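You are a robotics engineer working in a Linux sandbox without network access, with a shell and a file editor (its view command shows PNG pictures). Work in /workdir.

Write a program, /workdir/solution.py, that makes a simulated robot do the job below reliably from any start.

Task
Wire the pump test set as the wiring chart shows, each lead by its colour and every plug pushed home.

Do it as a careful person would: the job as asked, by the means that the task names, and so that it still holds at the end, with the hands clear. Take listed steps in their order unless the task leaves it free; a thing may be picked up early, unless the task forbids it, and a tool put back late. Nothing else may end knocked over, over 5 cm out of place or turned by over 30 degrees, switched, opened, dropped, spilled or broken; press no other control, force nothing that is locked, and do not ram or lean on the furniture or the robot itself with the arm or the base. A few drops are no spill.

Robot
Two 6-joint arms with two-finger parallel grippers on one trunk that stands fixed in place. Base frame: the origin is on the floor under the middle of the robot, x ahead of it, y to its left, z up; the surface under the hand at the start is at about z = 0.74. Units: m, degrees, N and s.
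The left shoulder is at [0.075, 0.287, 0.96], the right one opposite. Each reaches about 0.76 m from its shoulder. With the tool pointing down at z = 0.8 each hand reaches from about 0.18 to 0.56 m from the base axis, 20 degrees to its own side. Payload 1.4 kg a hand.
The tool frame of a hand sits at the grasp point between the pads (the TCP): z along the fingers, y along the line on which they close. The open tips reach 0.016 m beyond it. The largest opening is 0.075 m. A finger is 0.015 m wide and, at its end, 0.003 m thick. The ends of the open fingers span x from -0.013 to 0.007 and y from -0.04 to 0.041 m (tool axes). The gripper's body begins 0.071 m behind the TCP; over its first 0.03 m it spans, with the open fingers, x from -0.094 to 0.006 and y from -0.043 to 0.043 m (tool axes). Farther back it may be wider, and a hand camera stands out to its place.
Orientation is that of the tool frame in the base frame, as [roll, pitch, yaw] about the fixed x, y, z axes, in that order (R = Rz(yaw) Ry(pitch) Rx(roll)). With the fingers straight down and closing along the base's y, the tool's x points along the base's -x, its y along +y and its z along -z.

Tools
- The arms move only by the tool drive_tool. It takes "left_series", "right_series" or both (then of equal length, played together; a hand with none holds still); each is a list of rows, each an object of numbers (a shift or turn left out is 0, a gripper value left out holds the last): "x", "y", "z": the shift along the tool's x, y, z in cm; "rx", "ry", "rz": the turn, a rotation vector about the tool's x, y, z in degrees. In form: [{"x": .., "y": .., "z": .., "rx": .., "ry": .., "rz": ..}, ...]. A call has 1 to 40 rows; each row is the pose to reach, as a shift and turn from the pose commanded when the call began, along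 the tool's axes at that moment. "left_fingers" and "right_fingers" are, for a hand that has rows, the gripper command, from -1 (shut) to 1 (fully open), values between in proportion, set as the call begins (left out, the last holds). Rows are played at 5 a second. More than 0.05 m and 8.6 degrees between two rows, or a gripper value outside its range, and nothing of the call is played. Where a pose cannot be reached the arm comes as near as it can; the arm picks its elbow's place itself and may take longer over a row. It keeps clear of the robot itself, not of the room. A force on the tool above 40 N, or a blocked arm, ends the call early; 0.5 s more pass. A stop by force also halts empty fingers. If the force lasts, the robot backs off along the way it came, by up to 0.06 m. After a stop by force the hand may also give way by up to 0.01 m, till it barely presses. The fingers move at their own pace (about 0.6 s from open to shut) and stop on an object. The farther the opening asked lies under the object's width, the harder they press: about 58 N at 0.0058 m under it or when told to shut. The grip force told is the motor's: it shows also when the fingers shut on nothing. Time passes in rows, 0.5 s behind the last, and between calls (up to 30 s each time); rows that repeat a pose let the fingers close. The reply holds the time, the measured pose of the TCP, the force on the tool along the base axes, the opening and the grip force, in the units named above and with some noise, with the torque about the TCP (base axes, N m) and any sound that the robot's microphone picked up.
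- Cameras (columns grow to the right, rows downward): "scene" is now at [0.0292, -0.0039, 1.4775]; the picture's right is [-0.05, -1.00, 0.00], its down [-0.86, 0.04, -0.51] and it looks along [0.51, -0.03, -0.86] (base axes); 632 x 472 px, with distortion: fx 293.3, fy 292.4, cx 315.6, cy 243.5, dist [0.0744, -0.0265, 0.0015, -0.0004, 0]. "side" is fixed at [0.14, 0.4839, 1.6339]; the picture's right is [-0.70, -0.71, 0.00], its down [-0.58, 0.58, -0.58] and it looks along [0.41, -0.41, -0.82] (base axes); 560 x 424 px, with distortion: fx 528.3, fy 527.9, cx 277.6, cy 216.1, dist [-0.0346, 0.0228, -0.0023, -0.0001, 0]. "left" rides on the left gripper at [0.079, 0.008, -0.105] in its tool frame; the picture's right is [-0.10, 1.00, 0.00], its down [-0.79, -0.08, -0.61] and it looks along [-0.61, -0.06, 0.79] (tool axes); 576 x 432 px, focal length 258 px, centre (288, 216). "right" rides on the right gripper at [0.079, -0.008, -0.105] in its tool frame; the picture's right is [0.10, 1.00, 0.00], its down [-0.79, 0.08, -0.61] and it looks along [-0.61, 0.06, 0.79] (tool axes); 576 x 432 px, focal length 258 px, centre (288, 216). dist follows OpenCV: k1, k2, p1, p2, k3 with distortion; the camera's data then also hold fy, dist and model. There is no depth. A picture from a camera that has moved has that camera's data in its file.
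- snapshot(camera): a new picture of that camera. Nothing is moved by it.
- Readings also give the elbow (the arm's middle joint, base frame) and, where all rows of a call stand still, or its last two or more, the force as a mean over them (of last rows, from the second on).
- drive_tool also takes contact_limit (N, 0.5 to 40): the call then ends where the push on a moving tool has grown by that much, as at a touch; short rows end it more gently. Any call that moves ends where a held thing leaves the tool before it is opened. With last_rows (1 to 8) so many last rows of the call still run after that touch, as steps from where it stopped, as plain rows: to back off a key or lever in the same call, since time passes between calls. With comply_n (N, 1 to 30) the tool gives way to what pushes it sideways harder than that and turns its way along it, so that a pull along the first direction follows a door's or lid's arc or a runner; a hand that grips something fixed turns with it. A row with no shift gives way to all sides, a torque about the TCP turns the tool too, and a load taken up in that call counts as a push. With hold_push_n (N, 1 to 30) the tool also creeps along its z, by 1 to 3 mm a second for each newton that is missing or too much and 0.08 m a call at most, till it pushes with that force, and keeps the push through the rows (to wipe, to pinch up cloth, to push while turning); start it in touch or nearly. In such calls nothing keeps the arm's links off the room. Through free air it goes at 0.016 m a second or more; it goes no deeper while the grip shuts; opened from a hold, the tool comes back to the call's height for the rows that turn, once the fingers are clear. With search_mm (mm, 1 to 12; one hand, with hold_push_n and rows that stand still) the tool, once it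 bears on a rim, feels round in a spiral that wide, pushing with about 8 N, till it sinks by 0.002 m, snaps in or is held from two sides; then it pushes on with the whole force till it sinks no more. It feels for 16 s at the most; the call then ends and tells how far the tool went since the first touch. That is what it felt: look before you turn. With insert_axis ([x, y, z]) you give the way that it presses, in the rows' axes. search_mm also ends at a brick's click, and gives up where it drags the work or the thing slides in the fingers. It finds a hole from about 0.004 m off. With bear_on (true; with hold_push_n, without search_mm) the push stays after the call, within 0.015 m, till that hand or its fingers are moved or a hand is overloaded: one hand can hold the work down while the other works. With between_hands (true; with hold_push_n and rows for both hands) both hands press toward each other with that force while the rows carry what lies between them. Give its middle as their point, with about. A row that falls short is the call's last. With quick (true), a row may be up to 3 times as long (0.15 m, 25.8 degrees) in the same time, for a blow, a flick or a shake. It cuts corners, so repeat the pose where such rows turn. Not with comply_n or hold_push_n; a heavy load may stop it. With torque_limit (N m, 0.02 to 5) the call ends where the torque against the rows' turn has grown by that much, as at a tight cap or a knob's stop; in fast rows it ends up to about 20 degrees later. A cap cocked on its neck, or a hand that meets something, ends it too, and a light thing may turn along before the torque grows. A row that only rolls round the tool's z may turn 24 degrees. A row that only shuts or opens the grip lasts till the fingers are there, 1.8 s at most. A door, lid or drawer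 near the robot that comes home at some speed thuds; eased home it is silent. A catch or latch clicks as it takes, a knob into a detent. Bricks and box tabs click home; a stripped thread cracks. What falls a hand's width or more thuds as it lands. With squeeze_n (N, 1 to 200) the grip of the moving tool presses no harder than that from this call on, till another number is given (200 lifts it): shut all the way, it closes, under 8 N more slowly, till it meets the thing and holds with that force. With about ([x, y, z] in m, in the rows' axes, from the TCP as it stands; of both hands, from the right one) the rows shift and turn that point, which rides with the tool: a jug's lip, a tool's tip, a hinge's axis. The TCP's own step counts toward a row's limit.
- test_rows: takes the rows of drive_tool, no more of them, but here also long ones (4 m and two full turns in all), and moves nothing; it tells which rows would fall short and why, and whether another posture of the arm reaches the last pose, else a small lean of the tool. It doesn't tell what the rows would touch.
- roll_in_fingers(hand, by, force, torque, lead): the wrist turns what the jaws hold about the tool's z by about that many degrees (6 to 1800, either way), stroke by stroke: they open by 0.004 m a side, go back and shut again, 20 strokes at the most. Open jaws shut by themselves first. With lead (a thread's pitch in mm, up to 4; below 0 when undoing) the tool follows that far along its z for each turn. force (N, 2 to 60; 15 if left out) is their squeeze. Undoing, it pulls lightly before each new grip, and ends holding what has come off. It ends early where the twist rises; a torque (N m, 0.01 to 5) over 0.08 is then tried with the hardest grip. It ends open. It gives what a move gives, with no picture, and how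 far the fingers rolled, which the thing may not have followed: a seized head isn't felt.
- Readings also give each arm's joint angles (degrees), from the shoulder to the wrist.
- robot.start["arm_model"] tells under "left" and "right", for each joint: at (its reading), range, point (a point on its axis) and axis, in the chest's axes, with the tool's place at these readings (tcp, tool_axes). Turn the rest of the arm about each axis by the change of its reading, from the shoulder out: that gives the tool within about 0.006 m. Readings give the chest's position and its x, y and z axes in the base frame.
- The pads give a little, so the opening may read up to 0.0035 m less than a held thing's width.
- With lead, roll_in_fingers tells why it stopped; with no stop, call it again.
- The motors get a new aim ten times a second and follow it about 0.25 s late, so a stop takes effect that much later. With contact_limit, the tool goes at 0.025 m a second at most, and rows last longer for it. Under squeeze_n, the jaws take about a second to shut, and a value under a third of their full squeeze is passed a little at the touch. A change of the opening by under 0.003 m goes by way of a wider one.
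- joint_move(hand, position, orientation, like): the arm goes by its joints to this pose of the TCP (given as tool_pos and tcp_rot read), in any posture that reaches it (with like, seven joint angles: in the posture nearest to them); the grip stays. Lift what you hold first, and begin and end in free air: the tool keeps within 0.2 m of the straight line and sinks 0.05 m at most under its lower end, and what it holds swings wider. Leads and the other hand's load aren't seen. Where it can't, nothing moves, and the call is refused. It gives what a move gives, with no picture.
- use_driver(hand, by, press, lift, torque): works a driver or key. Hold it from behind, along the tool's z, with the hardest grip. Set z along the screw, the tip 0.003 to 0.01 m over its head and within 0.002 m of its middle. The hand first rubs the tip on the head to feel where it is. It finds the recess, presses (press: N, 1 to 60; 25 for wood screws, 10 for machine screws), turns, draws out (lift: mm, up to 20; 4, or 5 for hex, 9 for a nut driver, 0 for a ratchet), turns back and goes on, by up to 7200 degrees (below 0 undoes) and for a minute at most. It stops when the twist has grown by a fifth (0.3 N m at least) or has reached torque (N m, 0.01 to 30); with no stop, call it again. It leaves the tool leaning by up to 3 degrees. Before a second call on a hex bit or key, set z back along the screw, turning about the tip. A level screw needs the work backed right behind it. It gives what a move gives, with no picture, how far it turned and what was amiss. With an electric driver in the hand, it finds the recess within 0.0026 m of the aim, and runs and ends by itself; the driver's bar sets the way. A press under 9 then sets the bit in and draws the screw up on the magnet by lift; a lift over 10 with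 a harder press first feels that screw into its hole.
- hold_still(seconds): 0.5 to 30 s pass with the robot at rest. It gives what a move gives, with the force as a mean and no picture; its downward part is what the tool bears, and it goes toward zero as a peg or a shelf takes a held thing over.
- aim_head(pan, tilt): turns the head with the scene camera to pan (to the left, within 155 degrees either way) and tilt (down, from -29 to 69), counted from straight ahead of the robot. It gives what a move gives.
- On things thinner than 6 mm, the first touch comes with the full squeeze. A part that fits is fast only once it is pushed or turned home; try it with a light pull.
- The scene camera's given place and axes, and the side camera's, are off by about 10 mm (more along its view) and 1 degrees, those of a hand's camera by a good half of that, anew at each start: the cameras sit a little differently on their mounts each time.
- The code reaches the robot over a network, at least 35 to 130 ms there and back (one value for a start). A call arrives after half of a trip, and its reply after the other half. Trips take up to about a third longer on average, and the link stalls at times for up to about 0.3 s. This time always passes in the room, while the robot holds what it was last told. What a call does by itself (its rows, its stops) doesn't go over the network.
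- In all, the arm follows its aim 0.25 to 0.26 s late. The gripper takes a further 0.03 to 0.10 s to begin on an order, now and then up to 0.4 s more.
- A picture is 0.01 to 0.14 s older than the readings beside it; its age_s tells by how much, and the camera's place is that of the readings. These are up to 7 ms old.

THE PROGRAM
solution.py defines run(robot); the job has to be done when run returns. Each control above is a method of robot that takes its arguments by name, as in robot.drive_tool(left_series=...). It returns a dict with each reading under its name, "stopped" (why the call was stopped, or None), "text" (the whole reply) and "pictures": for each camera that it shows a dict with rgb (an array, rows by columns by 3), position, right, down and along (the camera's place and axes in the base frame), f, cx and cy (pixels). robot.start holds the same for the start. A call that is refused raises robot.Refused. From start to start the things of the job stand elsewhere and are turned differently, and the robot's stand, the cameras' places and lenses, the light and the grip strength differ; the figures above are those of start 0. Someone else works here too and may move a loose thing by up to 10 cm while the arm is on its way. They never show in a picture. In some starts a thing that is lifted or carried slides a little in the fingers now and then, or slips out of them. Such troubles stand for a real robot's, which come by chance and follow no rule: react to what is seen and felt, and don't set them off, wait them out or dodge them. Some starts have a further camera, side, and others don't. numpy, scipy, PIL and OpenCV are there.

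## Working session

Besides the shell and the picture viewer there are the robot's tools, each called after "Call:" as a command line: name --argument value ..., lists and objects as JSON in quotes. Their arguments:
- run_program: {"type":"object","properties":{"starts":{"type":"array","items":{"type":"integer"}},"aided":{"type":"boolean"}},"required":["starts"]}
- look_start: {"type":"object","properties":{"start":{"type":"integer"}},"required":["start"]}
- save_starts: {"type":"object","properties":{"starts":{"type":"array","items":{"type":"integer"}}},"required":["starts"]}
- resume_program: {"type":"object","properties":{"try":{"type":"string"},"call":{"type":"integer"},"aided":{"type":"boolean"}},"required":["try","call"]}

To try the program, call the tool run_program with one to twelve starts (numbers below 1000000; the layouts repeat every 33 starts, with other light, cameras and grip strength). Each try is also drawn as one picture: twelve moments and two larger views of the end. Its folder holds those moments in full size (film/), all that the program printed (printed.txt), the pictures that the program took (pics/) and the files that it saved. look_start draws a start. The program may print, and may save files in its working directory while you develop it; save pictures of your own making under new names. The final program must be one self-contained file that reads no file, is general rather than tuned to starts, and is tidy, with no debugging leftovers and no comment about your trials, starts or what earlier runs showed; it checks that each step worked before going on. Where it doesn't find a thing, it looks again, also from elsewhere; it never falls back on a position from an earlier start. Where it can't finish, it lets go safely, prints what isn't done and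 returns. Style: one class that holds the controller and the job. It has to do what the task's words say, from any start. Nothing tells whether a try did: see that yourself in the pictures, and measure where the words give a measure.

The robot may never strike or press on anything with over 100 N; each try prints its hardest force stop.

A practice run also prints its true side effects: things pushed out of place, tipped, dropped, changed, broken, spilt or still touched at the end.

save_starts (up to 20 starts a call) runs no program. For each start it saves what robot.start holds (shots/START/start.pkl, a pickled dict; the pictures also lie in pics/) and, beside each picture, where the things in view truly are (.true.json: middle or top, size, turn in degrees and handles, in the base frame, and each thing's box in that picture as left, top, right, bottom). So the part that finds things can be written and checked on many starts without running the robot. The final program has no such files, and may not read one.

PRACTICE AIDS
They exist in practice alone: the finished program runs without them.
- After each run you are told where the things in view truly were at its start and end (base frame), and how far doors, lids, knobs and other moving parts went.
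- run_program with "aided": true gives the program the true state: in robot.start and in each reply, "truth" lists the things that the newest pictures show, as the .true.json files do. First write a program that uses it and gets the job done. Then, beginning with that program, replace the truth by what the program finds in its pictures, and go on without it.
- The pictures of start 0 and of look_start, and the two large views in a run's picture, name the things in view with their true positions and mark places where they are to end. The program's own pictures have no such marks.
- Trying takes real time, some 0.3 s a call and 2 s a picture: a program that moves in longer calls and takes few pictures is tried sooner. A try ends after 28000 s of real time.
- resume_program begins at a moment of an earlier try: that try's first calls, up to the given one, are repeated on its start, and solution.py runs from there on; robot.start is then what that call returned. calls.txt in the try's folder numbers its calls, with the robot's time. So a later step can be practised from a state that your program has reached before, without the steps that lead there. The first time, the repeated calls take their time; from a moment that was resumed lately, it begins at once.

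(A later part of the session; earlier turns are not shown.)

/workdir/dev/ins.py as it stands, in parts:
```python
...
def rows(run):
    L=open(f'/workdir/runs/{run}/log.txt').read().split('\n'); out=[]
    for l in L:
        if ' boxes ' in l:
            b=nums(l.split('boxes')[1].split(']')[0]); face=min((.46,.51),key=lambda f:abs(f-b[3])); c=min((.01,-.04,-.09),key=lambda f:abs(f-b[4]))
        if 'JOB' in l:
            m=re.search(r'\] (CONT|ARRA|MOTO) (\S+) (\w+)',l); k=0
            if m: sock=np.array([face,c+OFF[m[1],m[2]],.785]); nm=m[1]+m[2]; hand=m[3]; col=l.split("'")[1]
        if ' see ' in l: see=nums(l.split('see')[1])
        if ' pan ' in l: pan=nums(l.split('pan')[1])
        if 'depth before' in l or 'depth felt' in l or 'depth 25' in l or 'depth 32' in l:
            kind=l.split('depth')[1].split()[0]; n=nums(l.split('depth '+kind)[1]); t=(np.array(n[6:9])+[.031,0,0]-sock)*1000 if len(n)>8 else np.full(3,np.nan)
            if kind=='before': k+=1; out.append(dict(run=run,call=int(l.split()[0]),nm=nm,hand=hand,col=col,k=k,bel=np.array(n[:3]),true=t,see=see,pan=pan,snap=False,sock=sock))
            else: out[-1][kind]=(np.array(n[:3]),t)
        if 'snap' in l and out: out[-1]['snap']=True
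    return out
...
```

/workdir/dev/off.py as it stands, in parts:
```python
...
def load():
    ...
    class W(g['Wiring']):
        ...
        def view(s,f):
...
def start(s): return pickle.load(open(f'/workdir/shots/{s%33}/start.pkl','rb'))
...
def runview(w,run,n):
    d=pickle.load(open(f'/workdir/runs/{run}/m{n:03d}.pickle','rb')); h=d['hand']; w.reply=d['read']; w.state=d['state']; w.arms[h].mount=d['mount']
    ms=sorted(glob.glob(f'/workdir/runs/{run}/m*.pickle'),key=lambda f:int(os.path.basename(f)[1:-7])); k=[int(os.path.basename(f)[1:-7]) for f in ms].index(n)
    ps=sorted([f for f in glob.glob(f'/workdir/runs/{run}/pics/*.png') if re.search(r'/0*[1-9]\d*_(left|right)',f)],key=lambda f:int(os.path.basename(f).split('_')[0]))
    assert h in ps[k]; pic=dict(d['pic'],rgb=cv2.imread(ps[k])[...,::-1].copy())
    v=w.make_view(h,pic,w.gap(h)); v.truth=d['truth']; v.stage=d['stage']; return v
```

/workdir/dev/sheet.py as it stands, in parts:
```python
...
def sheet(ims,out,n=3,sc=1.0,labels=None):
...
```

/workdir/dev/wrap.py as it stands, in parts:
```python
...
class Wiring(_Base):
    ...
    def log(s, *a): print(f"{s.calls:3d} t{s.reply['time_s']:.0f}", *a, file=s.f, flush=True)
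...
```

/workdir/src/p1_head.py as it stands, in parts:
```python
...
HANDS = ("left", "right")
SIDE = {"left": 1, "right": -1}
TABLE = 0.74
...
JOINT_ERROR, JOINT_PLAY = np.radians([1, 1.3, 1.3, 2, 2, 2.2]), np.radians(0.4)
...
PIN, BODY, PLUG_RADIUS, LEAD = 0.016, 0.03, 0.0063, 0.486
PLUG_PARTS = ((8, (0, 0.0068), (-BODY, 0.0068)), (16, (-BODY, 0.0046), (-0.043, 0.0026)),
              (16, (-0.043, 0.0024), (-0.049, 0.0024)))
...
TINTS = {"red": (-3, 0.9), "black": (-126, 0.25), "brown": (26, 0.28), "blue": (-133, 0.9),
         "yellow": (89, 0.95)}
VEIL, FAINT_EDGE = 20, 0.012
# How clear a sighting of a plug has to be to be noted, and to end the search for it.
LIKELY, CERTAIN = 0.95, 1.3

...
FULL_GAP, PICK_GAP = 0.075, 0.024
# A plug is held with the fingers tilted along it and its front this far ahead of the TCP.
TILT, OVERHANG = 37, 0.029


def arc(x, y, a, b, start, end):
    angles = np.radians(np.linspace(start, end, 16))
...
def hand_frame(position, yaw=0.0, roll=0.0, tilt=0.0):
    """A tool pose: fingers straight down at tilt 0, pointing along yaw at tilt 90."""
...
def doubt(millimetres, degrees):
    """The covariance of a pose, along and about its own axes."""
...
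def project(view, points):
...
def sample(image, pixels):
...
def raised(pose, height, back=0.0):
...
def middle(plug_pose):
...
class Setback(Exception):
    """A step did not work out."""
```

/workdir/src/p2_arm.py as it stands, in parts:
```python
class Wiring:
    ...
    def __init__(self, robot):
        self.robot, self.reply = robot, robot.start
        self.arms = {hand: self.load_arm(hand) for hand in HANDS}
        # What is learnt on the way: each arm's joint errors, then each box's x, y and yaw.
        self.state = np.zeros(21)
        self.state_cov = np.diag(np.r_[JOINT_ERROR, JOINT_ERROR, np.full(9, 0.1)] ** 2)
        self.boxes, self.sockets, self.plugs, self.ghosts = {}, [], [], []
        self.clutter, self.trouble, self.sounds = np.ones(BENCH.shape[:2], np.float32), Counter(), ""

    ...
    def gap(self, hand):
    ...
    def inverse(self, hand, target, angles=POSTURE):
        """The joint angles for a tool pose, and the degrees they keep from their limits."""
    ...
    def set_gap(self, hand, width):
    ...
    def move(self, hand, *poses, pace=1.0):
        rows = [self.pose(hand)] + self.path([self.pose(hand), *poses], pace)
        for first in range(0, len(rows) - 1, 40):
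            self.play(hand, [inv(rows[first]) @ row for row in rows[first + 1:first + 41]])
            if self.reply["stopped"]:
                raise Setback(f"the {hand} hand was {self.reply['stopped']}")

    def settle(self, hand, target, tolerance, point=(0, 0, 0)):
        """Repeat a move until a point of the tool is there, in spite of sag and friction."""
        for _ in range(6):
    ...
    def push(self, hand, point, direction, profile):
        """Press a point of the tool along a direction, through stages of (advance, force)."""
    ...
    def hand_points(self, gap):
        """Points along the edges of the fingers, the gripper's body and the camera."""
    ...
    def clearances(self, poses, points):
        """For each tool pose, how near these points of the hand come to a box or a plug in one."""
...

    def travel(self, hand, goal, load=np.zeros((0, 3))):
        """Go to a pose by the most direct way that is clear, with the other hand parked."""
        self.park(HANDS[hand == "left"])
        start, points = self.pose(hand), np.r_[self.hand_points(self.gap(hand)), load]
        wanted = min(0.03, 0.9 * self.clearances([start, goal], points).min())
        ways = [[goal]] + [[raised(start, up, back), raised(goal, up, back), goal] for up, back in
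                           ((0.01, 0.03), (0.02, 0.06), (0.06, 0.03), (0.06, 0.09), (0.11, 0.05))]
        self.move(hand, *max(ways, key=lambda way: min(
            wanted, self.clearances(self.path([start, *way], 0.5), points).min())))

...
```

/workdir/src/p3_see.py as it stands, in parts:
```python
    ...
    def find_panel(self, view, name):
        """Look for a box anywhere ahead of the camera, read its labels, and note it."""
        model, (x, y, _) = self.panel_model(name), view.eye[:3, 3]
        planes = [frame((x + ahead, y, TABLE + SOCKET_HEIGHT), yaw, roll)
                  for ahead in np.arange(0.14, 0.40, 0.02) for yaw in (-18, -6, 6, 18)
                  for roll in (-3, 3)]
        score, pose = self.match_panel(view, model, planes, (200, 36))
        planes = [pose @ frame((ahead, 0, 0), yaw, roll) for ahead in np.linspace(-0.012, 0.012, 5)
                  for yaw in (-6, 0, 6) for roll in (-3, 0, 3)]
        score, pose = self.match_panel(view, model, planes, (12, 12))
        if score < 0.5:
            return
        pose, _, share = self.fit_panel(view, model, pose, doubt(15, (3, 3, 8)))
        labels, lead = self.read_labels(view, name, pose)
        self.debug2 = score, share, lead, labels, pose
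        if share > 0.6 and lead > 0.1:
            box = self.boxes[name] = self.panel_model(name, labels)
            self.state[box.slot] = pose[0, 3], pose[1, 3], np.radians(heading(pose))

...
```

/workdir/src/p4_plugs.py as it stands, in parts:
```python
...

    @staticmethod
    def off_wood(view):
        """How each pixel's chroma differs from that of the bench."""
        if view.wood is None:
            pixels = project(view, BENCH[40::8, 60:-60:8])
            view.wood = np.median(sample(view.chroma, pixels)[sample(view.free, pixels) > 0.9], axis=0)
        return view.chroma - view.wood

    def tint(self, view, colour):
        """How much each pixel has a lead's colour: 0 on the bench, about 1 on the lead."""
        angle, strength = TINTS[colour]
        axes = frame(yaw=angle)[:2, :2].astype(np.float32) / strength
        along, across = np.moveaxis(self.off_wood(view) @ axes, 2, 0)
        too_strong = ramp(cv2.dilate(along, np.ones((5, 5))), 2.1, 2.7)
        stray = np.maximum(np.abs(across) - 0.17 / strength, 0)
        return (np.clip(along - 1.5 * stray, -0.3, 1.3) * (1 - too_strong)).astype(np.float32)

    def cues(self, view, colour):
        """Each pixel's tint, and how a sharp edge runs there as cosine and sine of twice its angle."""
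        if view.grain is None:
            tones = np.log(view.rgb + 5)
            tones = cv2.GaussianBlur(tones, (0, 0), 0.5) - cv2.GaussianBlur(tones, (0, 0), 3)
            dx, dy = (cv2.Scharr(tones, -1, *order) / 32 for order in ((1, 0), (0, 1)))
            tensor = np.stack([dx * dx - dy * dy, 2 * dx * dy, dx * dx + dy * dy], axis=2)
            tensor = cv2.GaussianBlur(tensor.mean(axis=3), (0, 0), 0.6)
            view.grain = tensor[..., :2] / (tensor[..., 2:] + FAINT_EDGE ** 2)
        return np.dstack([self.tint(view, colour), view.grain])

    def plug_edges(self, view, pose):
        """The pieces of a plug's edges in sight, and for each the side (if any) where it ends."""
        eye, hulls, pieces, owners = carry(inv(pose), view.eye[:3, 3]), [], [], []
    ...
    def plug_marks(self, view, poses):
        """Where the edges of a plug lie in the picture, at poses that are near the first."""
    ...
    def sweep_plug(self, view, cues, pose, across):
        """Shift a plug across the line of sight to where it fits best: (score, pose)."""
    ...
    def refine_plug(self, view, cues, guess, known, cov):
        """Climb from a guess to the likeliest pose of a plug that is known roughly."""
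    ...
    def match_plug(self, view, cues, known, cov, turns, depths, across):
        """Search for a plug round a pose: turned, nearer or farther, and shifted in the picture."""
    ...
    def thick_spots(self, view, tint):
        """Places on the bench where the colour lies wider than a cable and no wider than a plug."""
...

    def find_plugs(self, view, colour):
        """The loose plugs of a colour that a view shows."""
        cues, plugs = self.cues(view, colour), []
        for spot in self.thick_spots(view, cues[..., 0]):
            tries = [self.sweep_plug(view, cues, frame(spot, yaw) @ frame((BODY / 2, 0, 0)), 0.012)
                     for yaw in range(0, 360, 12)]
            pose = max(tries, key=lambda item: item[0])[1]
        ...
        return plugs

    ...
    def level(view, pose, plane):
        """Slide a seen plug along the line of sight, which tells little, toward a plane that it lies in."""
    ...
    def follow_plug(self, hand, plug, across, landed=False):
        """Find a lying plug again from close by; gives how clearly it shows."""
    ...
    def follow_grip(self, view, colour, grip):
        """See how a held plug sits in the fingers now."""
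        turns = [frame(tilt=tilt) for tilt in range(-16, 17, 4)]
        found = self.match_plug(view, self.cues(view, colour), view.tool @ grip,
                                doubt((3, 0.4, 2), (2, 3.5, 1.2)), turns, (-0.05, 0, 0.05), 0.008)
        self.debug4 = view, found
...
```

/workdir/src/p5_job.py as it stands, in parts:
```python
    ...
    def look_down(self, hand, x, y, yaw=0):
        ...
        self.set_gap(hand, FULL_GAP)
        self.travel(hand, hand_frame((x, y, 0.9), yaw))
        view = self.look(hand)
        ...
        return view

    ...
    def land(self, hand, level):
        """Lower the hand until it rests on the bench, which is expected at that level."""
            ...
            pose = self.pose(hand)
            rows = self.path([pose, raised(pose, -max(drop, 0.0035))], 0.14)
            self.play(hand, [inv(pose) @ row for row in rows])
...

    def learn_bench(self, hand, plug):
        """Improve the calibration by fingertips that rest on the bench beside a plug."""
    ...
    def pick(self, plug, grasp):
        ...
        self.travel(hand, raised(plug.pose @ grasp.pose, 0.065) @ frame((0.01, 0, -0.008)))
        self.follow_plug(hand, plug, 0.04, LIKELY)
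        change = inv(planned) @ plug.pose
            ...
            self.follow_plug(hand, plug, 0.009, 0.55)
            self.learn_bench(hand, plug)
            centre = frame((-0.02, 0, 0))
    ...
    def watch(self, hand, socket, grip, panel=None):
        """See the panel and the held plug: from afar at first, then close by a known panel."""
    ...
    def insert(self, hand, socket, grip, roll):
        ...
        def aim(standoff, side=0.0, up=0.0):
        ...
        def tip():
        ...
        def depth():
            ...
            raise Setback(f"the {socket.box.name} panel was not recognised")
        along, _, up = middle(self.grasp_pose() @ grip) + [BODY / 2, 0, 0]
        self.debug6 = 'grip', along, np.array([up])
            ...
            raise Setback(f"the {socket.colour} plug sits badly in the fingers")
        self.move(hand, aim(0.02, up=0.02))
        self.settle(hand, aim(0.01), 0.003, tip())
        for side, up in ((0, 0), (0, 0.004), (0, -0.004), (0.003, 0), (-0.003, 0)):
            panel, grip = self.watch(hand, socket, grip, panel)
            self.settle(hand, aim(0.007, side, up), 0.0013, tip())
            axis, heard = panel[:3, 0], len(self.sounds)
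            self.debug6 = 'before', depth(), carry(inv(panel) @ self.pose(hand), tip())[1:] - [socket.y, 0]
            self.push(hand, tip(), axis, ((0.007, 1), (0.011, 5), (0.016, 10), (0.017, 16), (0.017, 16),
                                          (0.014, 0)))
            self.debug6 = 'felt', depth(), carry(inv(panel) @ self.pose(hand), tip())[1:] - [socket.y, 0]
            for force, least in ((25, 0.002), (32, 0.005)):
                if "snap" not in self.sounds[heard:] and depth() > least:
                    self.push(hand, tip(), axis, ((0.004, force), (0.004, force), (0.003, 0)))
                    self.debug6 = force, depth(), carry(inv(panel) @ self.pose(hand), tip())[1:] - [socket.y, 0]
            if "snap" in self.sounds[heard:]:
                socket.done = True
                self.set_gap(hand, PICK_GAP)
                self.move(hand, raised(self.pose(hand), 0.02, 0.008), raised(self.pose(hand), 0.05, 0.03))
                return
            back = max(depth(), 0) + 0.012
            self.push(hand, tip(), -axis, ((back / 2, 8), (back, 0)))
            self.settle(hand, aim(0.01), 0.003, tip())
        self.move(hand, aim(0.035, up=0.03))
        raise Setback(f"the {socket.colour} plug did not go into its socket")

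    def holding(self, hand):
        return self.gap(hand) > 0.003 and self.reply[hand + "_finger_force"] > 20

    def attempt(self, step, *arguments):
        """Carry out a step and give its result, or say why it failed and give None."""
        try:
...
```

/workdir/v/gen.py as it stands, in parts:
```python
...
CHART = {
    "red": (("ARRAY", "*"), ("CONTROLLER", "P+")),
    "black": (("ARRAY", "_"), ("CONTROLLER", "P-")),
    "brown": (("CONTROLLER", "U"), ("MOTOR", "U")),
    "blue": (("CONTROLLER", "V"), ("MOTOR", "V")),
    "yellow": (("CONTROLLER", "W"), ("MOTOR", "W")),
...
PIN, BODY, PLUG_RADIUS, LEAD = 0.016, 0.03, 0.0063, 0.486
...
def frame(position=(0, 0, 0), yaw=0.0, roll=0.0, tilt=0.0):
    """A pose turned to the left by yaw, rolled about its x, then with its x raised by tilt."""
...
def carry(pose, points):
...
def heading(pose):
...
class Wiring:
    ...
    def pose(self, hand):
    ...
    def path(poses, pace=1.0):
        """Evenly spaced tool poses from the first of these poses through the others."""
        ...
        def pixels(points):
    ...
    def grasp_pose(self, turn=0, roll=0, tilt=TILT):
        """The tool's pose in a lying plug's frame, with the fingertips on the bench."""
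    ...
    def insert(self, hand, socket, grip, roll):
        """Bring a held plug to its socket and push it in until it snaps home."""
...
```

View /workdir/v/a.png

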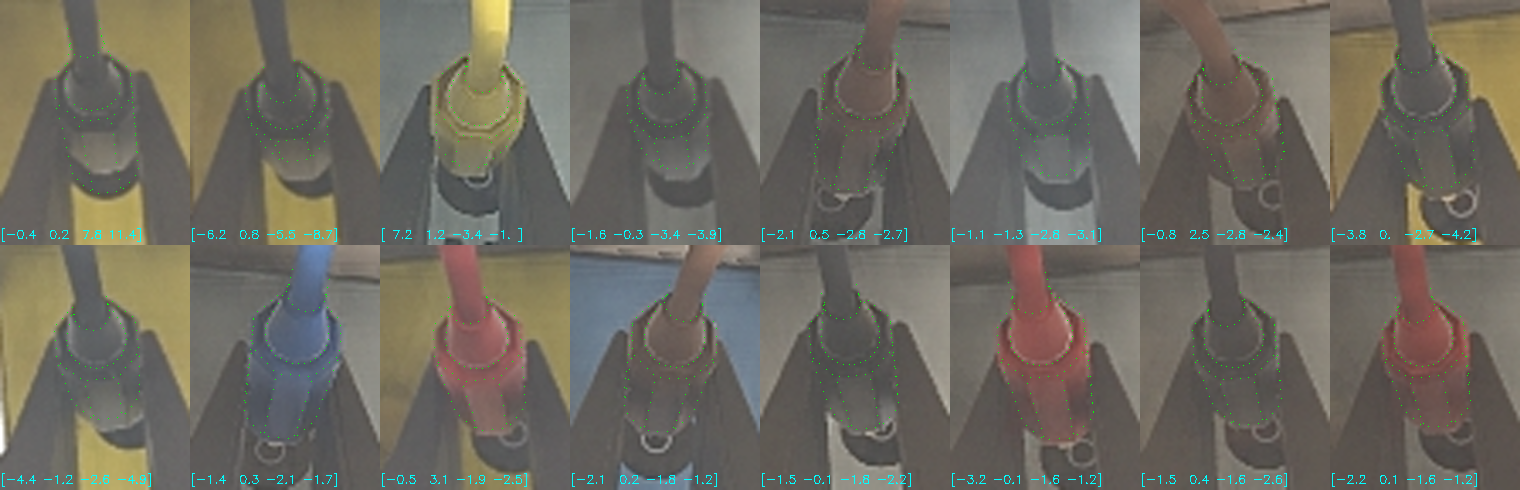

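```bash
cd /workdir; cat > dev/c6.py <<'E'
import sys; sys.path.insert(0,'dev')
from off import *
g=load(); globals().update({k:v for k,v in g.items() if k[0]!='_'}); w=W(start(0)); G=w.grasp_pose()
np.set_printoptions(precision=1,suppress=True)
data=pickle.load(open('v/inhand.pkl','rb')); base=g['PLUG_PARTS']
for v in data: v.rgb=v.rgb.astype(np.float32)
cues=w.cues
def test(Rf,Rr,tw,L=0.03):
  g['PLUG_PARTS']=((8,(L-BODY,Rf),(-BODY,Rr)),)+base[1:]; E=[]; w.cues=lambda v,c: cues(v,c)*np.array([tw,1,1],np.float32)
  for v in data:
    grip=inv(G)@frame((-.004,0,-.001))
    for _ in range(1): grip=w.follow_grip(v,v.col,grip)
    f=w.debug4[1]; tr=(inv(v.P)@v.tool@grip); T=inv(v.P)@v.tool@inv(G)
    ty=np.radians(heading(T)); p=np.radians(v.t['tilt']-90); tip=carry(T,v.true_in/1000-[.015,0,0])+.029*np.array([np.cos(p)*np.cos(ty),np.cos(p)*np.sin(ty),np.sin(p)])
    E.append(np.r_[(carry(tr,(PIN,0,0))-tip)*1000,f.sharp*100,np.degrees(np.arcsin(tr[2,0])-p)])
  E=np.array(E); print(Rf,Rr,tw,L,np.median(E,0),E.std(0),*[f"{c[:3]} {E[[v.col==c for v in data],2].mean():.1f}±{E[[v.col==c for v in data],2].std():.1f}" for c in CHART])
for a in eval(sys.argv[1]): test(*a)
E
(python3 dev/c6.py "[(.0068,.0068,1),(.0068,.0068,0),(.0062,.0068,0),(.0064,.0064,0)]" & python3 dev/c6.py "[(.0062,.0068,1),(.0064,.0064,1),(.0060,.0060,0),(.0068,.0068,0,.028)]"; wait)
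```

```text
0.0068 0.0068 1 0.03 [-0.1  0.4 -0.7 48.1 -1. ] [2.3 0.9 1.2 5.5 1.8] red -0.3±0.8 bla -1.7±1.9 bro -1.3±1.0 blu -0.9±0.6 yel -0.2±0.9
0.0068 0.0068 0 0.03 [-0.5  0.4 -1.3 49.1 -2. ] [2.3 0.9 1.1 5.  1.4] red -0.9±0.7 bla -2.2±0.9 bro -1.0±0.9 blu -1.8±0.9 yel -1.1±1.2
0.0062 0.0068 0 0.03 [ 0.1  0.3 -0.8 50.7 -1.6] [2.4 0.9 1.1 4.9 1.5] red -0.4±1.0 bla -1.5±1.1 bro -0.6±0.9 blu -1.4±0.8 yel -0.8±1.3
0.0064 0.0064 0 0.03 [-0.6  0.4 -1.1 49.3 -1.9] [2.3 0.9 1.1 5.5 1.7] red -0.8±0.8 bla -1.7±1.5 bro -0.8±0.8 blu -1.5±0.9 yel -1.1±1.2
0.0062 0.0068 1 0.03 [ 0.7  0.4 -0.2 49.1 -0.4] [2.4 0.9 1.3 6.2 1.9] red 0.4±1.0 bla -1.0±2.0 bro -0.7±1.1 blu -0.5±0.8 yel 0.3±0.8
0.0064 0.0064 1 0.03 [-0.2  0.4 -0.6 47.3 -0.9] [2.6 0.9 1.7 6.3 2.6] red 0.0±1.0 bla -1.2±2.8 bro -1.3±1.5 blu -0.6±0.8 yel -0.4±1.7
0.006 0.006 0 0.03 [-0.5  0.4 -0.9 48.7 -1.5] [2.5 0.9 1.1 6.2 1.6] red -0.8±0.9 bla -1.0±1.3 bro -0.9±0.9 blu -1.2±0.8 yel -1.2±1.5
0.0068 0.0068 0 0.028 [-0.   0.4 -0.9 48.5 -1.5] [2.4 0.9 1.1 4.9 1.5] red -0.5±0.7 bla -1.7±1.1 bro -0.6±0.8 blu -1.5±0.9 yel -0.7±1.2
```

```bash
cd /workdir; cat > dev/c7.py <<'E'
"""survey detections vs truth: direction errors etc. usage: c7.py runs..."""
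import sys; sys.path.insert(0,'dev')
from off import *
g=load(); globals().update({k:v for k,v in g.items() if k[0]!='_'})
ims=[]
for run,n,col in (('022_start1',177,'brown'),('022_start1',204,'brown'),('022_start1',206,'brown'),('022_start1',208,'brown'),('022_start1',221,'black')):
    w=W(start(int(run.split('start')[1]))); v=runview(w,run,n)
    for p in w.find_plugs(v,col):
        if p.clear<1: continue
        print(n,p.pose[:2,3],round(heading(p.pose)),round(p.clear,2))
        px=w.plug_marks(v,p.pose[None]).pixels[0]; lo=np.clip(px.mean(0)-50,0,[476,332]).astype(int); sc=3.5
        z=cv2.resize(np.clip((v.rgb[lo[1]:lo[1]+100,lo[0]:lo[0]+100,::-1]/255)**.7*280,0,255).astype(np.uint8),None,fx=sc,fy=sc,interpolation=cv2.INTER_CUBIC)
        for q in px: cv2.circle(z,tuple(((q-lo+.5)*sc).astype(int).tolist()),0,(0,255,0),-1)
        ims.append(z)
sheet(ims,'v/a.png',4)
E
python3 dev/c7.py
```

```text
177 [ 0.4269 -0.3174] 90 1.32
177 [ 0.4273 -0.3478] -87 1.31
204 [ 0.4117 -0.4672] 110 1.52
208 [ 0.4848 -0.2202] -78 1.32
208 [ 0.4832 -0.2189] -80 1.31
221 [ 0.5061 -0.2149] -51 1.39
```

View /workdir/v/a.png

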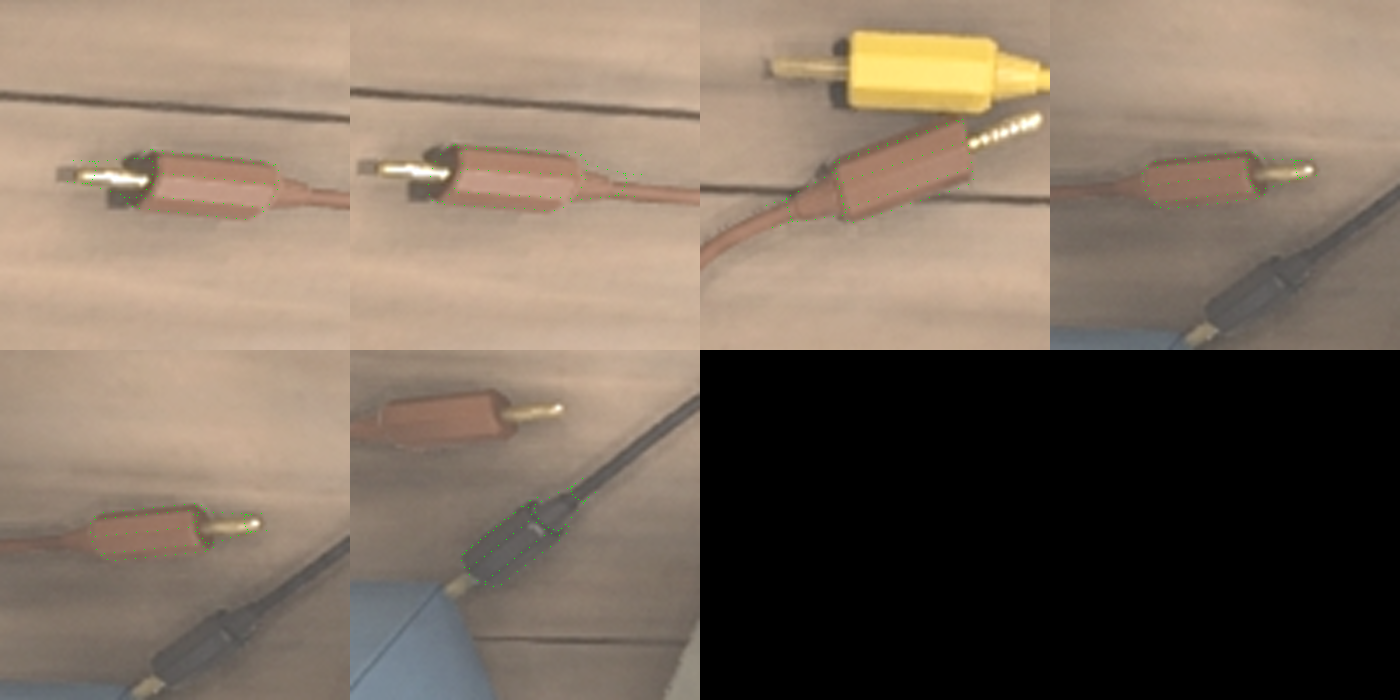

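```bash
cd /workdir; python3 - <<'E'
p='src/p4_plugs.py'; s=open(p).read()
a=s.index("    def find_plugs("); b=s.index("    @staticmethod\n    def level(")
s=s[:a]+'''    @staticmethod
    def tail(view, tint, pose):
        """How well a cable, straight or bent, leaves the rear of a lying plug."""
        bend, run = np.meshgrid(np.linspace(-24, 24, 13), np.linspace(0.006, 0.03, 9), indexing="ij")
        points = np.dstack([-0.043 - run, bend * run * (run + 0.006) / 2, -run / 10])
        return np.minimum(sample(tint, project(view, carry(pose, points))), 0.8).mean(axis=1).max()

    def find_plugs(self, view, colour):
        """The loose plugs of a colour that a view shows."""
        cues, plugs = self.cues(view, colour), []
        for spot in self.thick_spots(view, cues[..., 0]):
            tries = [self.sweep_plug(view, cues, frame(spot, yaw) @ frame((BODY / 2, 0, 0)), 0.012)
                     for yaw in range(0, 360, 12)]
            pose = max(tries, key=lambda item: item[0] + self.tail(view, cues[..., 0], item[1]) / 2)[1]
            known = frame((*pose[:2, 3], spot[2]), heading(pose))
            found = self.refine_plug(view, cues, pose, known, doubt((12, 12, 4), (2, 3, 12)))
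            ahead, behind = (self.tail(view, cues[..., 0], found.pose @ end)
                             for end in (frame((-BODY, 0, 0), 180), np.eye(4)))
            self.debug8 = ahead, behind
            plugs.append(Record(colour=colour, clear=found.clear - max(0, ahead - behind) / 2, tails=(ahead, behind),
                                pose=frame(found.pose[:3, 3], heading(found.pose))))
        return plugs

    def blank_leads(self, view, colour):
        """Mark the pixels of the other bright leads, which may hang before a plug, as unusable."""
        for other, (_, strength) in TINTS.items():
            if other != colour and strength > 0.5:
                view.free[cv2.dilate(self.tint(view, other), np.ones((3, 3))) > 0.65] = 0

'''+s[b:]
s=s.replace('''        found = self.match_plug(view, self.cues(view, colour), view.tool @ grip,
''','''        found = self.match_plug(view, self.cues(view, colour) * np.float32([0, 1, 1]), view.tool @ grip,
''')
open(p,'w').write(s)
p='src/p1_head.py'; s=open(p).read()
s=s.replace("((8, (0, 0.0068), (-BODY, 0.0068))","((8, (0, 0.0064), (-BODY, 0.0068))")
s=s.replace('''# How clear a sighting of a plug has to be to be noted, and to end the search for it.
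LIKELY, CERTAIN = 0.95, 1.3''','''# How clear a sighting of a plug has to be to be followed, to be noted, and to end the search.
FAINT, LIKELY, CERTAIN = 0.62, 0.95, 1.3''')
open(p,'w').write(s)
E
cat > dev/c7.py <<'E'
import sys; sys.path.insert(0,'dev')
from off import *
g=load(); globals().update({k:v for k,v in g.items() if k[0]!='_'})
ims=[]; R=[]
for run in sys.argv[2:]:
  w=W(start(int(run.split('start')[1])))
  ms=sorted(int(f.split('/m')[-1][:-7]) for f in glob.glob(f'runs/{run}/m*.pickle')); k=0
  for n in ms:
    if n<12 or pickle.load(open(f'runs/{run}/m{n:03d}.pickle','rb'))['stage']!='survey': continue
    k+=1
    if k%3 and n!=177: continue
    v=runview(w,run,n)
    for col in ('brown','black'):
      T=[np.array(t['centre']) for t in v.truth if t['name']==col+' plug']
      for p in w.find_plugs(v,col):
        if p.clear<.95: continue
        d=min([norm(middle(p.pose)[:2]-t[:2]) for t in T if t[2]<.77]+[9]); R.append((d<.04,p.clear,*p.tails))
        if d<.04 and p.tails[1]-p.tails[0]>.25 and n!=177: continue
        px=w.plug_marks(v,p.pose[None]).pixels[0]; lo=np.clip(px.mean(0)-50,0,[476,332]).astype(int); sc=2
        z=cv2.resize(np.clip((v.rgb[lo[1]:lo[1]+100,lo[0]:lo[0]+100,::-1]/255)**.7*280,0,255).astype(np.uint8),None,fx=sc,fy=sc,interpolation=cv2.INTER_CUBIC)
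        for q in px: cv2.circle(z,tuple(((q-lo+.5)*sc).astype(int).tolist()),0,(0,255,0),-1)
        cv2.putText(z,f"{n} {col[:3]} {p.clear:.2f} a{p.tails[0]:.2f} b{p.tails[1]:.2f}",(0,12),0,.4,(0,255,0) if d<.04 else (0,0,255)); ims.append(z)
R=np.array(R); print(len(R),len(ims)); 
for t in (1,0): print(t,np.percentile(R[R[:,0]==t,1:],[0,10,50,90,100],axis=0).T)
sheet(ims[:21],sys.argv[1],7)
E
(python3 dev/c7.py v/b1.png 022_start1 022_start2 & python3 dev/c7.py v/b2.png 022_start0 022_start3; wait); python3 dev/sheet.py v/a.png 1 1 v/b1.png v/b2.png
```

```text
106 49
1 [[ 1.0609  1.302   1.5213  1.6205  1.6373]
 [-0.0854  0.0045  0.0754  0.1207  0.3013]
 [ 0.099   0.4693  0.7051  0.7886  0.8   ]]
0 [[ 0.9501  0.9611  1.0541  1.5178  1.5683]
 [-0.3    -0.3     0.0097  0.4698  0.7585]
 [ 0.1377  0.3527  0.6679  0.7984  0.8   ]]
122 36
1 [[ 0.9822  1.2933  1.5396  1.6392  1.6762]
 [-0.205  -0.0223  0.0885  0.1309  0.4534]
 [ 0.0163  0.4166  0.7282  0.8     0.8   ]]
0 [[ 0.95    0.9568  1.0169  1.1083  1.1781]
 [-0.3    -0.2923  0.0206  0.6211  0.7891]
 [ 0.1942  0.2399  0.6015  0.7924  0.7991]]
```

View /workdir/v/a.png

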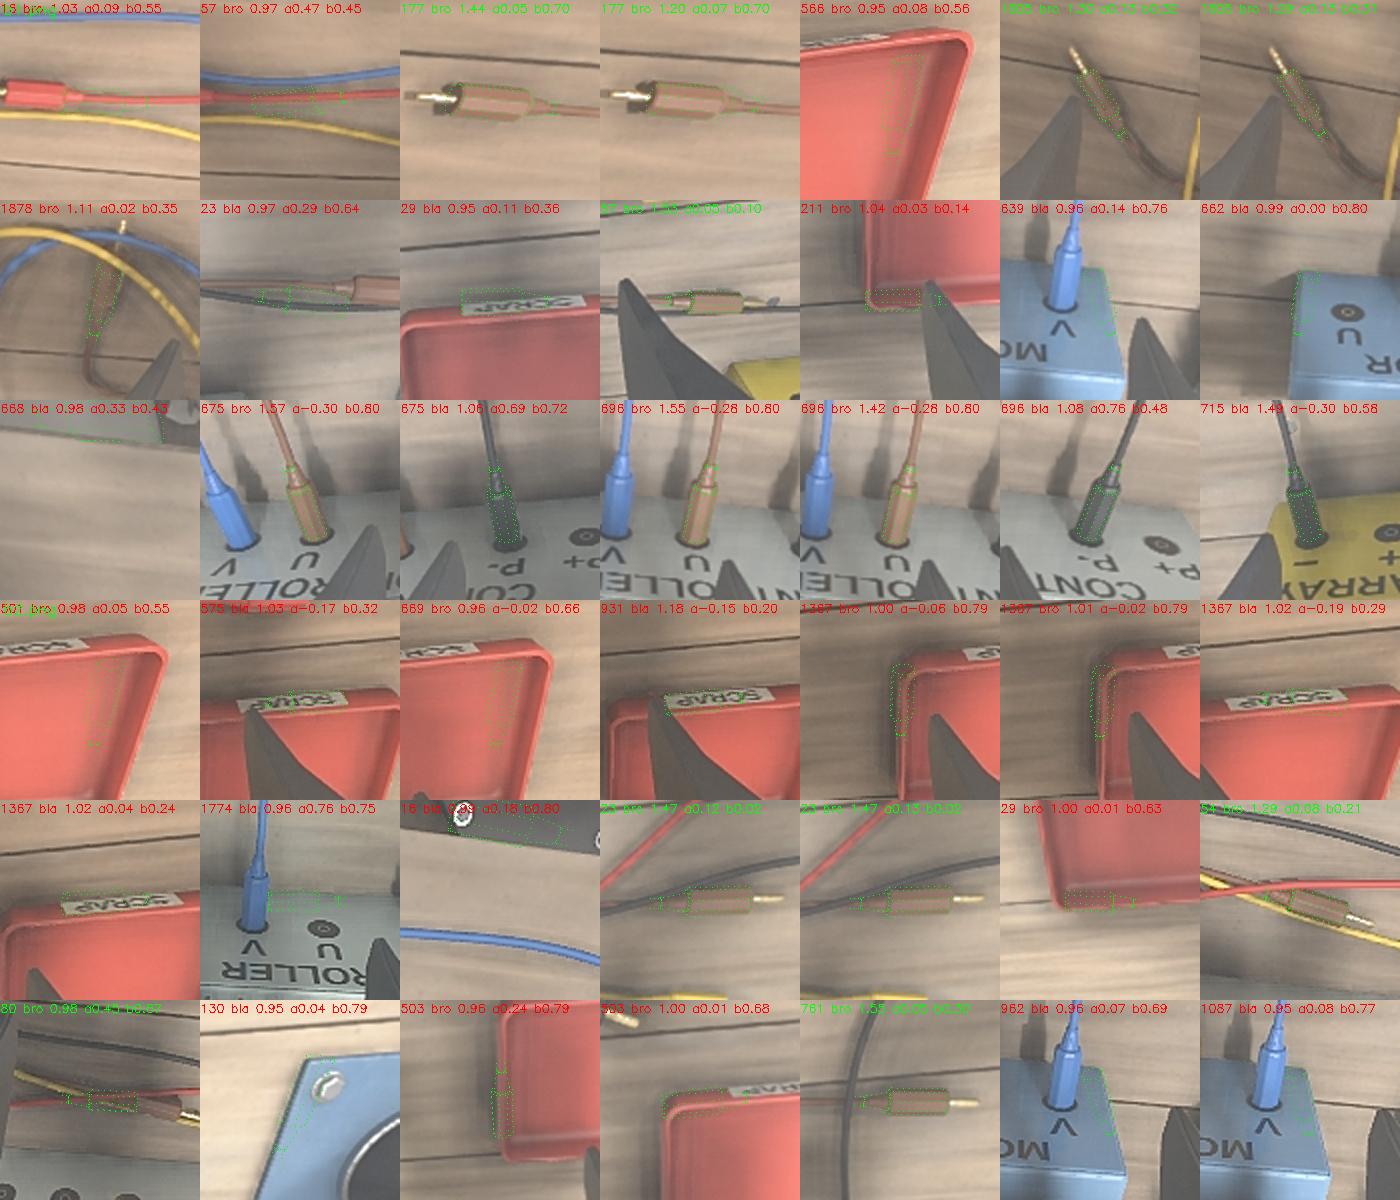

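```bash
cd /workdir; python3 - <<'E'
p='src/p4_plugs.py'; s=open(p).read()
s=s.replace("            self.debug8 = ahead, behind\n","").replace(" tails=(ahead, behind),","")
open(p,'w').write(s)

p='src/p1_head.py'; s=open(p).read()
s=s.replace('''        self.state_cov = np.diag(np.r_[JOINT_ERROR, JOINT_ERROR, np.full(9, 0.1)] ** 2)''','''        self.state_cov = np.diag(np.r_[JOINT_ERROR, JOINT_ERROR, (0.1, 0.1, 0.02) * 3] ** 2)''')
open(p,'w').write(s)
p='src/p2_arm.py'; s=open(p).read()
s=s.replace('''np.full(9, 0.1)] ** 2)''','''(0.1, 0.1, 0.02) * 3] ** 2)''')
s=s.replace('''            if self.reply["stopped"]:
                raise Setback(f"the {hand} hand was {self.reply['stopped']}")
''','''            if self.reply["stopped"]:
                raise Setback(f"the {hand} hand was {self.reply['stopped']}")
        if norm((self.pose(hand) - poses[-1])[:3, 3]) > 0.04:
            raise Setback(f"the {hand} hand fell short of its aim")
''')
a=s.index("    def travel(")
s=s[:a]+'''    def within_reach(self, hand, pose):
        """The pose, drawn toward the middle of the arm's range as far as it has to be."""
        inward = np.r_[(0.27, 0.29 * SIDE[hand]) - pose[:2, 3], 0]
        for share in np.arange(0, 0.7, 0.04):
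            if self.inverse(hand, frame(share * inward) @ pose)[1] > 1:
                return frame(share * inward) @ pose
        return pose

    def travel(self, hand, goal, load=np.zeros((0, 3))):
        """Go to a pose by the most direct way that is clear, with the other hand parked."""
        self.park(HANDS[hand == "left"])
        start, points = self.pose(hand), np.r_[self.hand_points(self.gap(hand)), load]
        wanted, best = min(0.03, 0.9 * self.clearances([start, goal], points).min()), (-1, None)
        for lift in (None, (0.01, 0.03), (0.02, 0.06), (0.06, 0.03), (0.06, 0.09), (0.11, 0.05)):
            way = [self.within_reach(hand, raised(end, *lift)) for end in (start, goal) if lift] + [goal]
            room = self.clearances(self.path([start, *way], 0.5), points).min()
            best = max(best, (room, way), key=lambda option: option[0])
            if room >= wanted:
                break
        self.move(hand, *best[1])

    def park(self, hand):
        start, goal = self.pose(hand), hand_frame((0.25, 0.42 * SIDE[hand], 0.96), tilt=10)
        if norm(start[:3, 3] - goal[:3, 3]) > 0.05:
            self.move(hand, self.within_reach(hand, raised(start, max(0, 0.91 - start[2, 3]), 0.03)), goal)
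'''
open(p,'w').write(s)
p='src/p3_see.py'; s=open(p).read()
s=s.replace("self.state[box.slot] = pose[0, 3], pose[1, 3], np.radians(heading(pose))","self.state[box.slot[:2]] = pose[:2, 3]")
open(p,'w').write(s)

p='src/p5_job.py'; s=open(p).read()
s=s.replace("self.travel(hand, hand_frame((x, y, 0.9), yaw))","self.travel(hand, self.within_reach(hand, hand_frame((x, y, 0.9), yaw)))")
s=s.replace("rows = self.path([pose, raised(pose, -max(drop, 0.0035))], 0.14)","rows = self.path([pose, raised(pose, -np.clip(drop, 0.0035, 0.05))], 0.14)")
a=s.index("        self.follow_plug(hand, plug, 0.04, LIKELY)"); b=s.index("            self.learn_bench(hand, plug)")
s=s[:a]+'''        for height, least in ((0.04, LIKELY), (0.022, FAINT + 0.2)):
            if self.follow_plug(hand, plug, 0.04) > least:
                break
            plug.pose = frame((*planned[:2, 3], TABLE + PLUG_RADIUS), heading(planned))
            self.move(hand, raised(plug.pose @ grasp.pose, height))
        else:
            self.plugs = [other for other in self.plugs if other.colour != plug.colour]
            self.ghosts.append(plug)
            raise Setback(f"the {plug.colour} plug is not where it was")
        change = inv(planned) @ plug.pose
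        if abs(change[1, 3]) > 0.025 or abs(change[0, 3]) > 0.04 or abs(heading(change)) > 12:
            return None
        self.settle(hand, raised(plug.pose @ grasp.pose, 0.022), 0.005)
        self.follow_plug(hand, plug, 0.014)
        for _ in range(4):
            self.settle(hand, raised(plug.pose @ grasp.pose, 0.014), 0.0015)
            self.land(hand, plug.pose[2, 3] - PLUG_RADIUS)
            self.follow_plug(hand, plug, 0.009, landed=True)
'''+s[b:]
a=s.index("        along, _, up = middle("); b=s.index("    def holding(")
s=s[:a]+'''        self.move(hand, aim(0.02, up=0.02))
        self.settle(hand, aim(0.01), 0.003, tip())
        for count, (side, up) in enumerate(FEELING):
            panel, grip = self.watch(hand, socket, grip, panel)
            along, _, height = middle(self.grasp_pose() @ grip) + [BODY / 2, 0, 0]
            self.debug6 = 'grip', along, np.array([height])
            if not -0.008 < along < 0.009:
                break
            self.settle(hand, aim(0.006, side, up), 0.0012, tip())
            axis, heard = panel[:3, 0], len(self.sounds)
            self.debug6 = 'before', depth(), carry(inv(panel) @ self.pose(hand), tip())[1:] - [socket.y, 0]
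            self.push(hand, tip(), axis, ((0.007, 1), (0.011, 5), (0.016, 10), (0.017, 16), (0.017, 16),
                                          (0.014, 0)))
            self.debug6 = 'felt', depth(), carry(inv(panel) @ self.pose(hand), tip())[1:] - [socket.y, 0]
            for force, least in ((25, 0.003), (32, 0.008)):
                if "snap" not in self.sounds[heard:] and depth() > least:
                    self.push(hand, tip(), axis, ((0.004, force), (0.004, force), (0.003, 0)))
                    self.debug6 = force, depth(), carry(inv(panel) @ self.pose(hand), tip())[1:] - [socket.y, 0]
            if "snap" in self.sounds[heard:]:
                socket.done = True
                self.set_gap(hand, PICK_GAP)
                self.move(hand, raised(self.pose(hand), 0.02, 0.008), raised(self.pose(hand), 0.05, 0.03))
                return
            back = max(depth(), 0) + 0.012
            self.push(hand, tip(), -axis, ((back / 2, 8), (back, 0)))
            self.settle(hand, aim(0.01), 0.003, tip())
        self.move(hand, aim(0.035, up=0.03))
        raise Setback(f"the {socket.colour} plug did not go into its socket")

'''+s[b:]
s=s.replace("for count, (side, up) in enumerate(FEELING):","for side, up in np.array(FEELING) / 1000:")
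open(p,'w').write(s)
p='src/p1_head.py'; s=open(p).read()
s=s.replace('''TILT, OVERHANG = 37, 0.029
''','''TILT, OVERHANG = 37, 0.029
# Where the pin feels for the hole, in mm to the left of and above the socket's middle as seen.
FEELING = ((0, -1.5), (0, -3.5), (0, 1), (2.5, -1.5), (-2.5, -1.5), (0, -5.5))
''')
open(p,'w').write(s)
E
grep -n "0.02) \* 3" src/*.py; sed -i 's/+\[.031,0,0\]/+[.029,0,0]/' dev/ins.py; ./build.sh; cat > dev/sum.sh <<'E'
#!/bin/bash
# one line per job; only those with trouble unless ALL=1
for r in "$@"; do echo "== $r"; awk -v all=$ALL 'function out(){ if(j!="" && (all || n>1 || r ~ />>/ || r ~ /!/ || (d && !(r ~ /SNAP/)))) print j, "tries",n, r } /JOB/{out(); k++; j=$1" "$4" "$5" "$6" "$7" "$9" "$(NF-6)" "$(NF-5)" "$(NF-4)" "$(NF-3)" "$(NF-2); d=($0 ~ /direct/); n=0; r=""} /depth before/{n++} /snap/{r=r" SNAP"} / pop /{r=r" !POP"} /left the tool/{r=r" !SLIP"} />>/{r=r" >>"$6" "$7" "$8" "$9" "$10" "$11} END{out(); print k,"jobs"}' /workdir/runs/$r/log.txt | sed 's/turn=0 //; s/tilt=37 //; s/lean=0//' | cut -c1-130; done
E
chmod +x dev/sum.sh
```

```text
src/p2_arm.py:11:        self.state_cov = np.diag(np.r_[JOINT_ERROR, JOINT_ERROR, (0.1, 0.1, 0.02) * 3] ** 2)
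1360 solution.py
```

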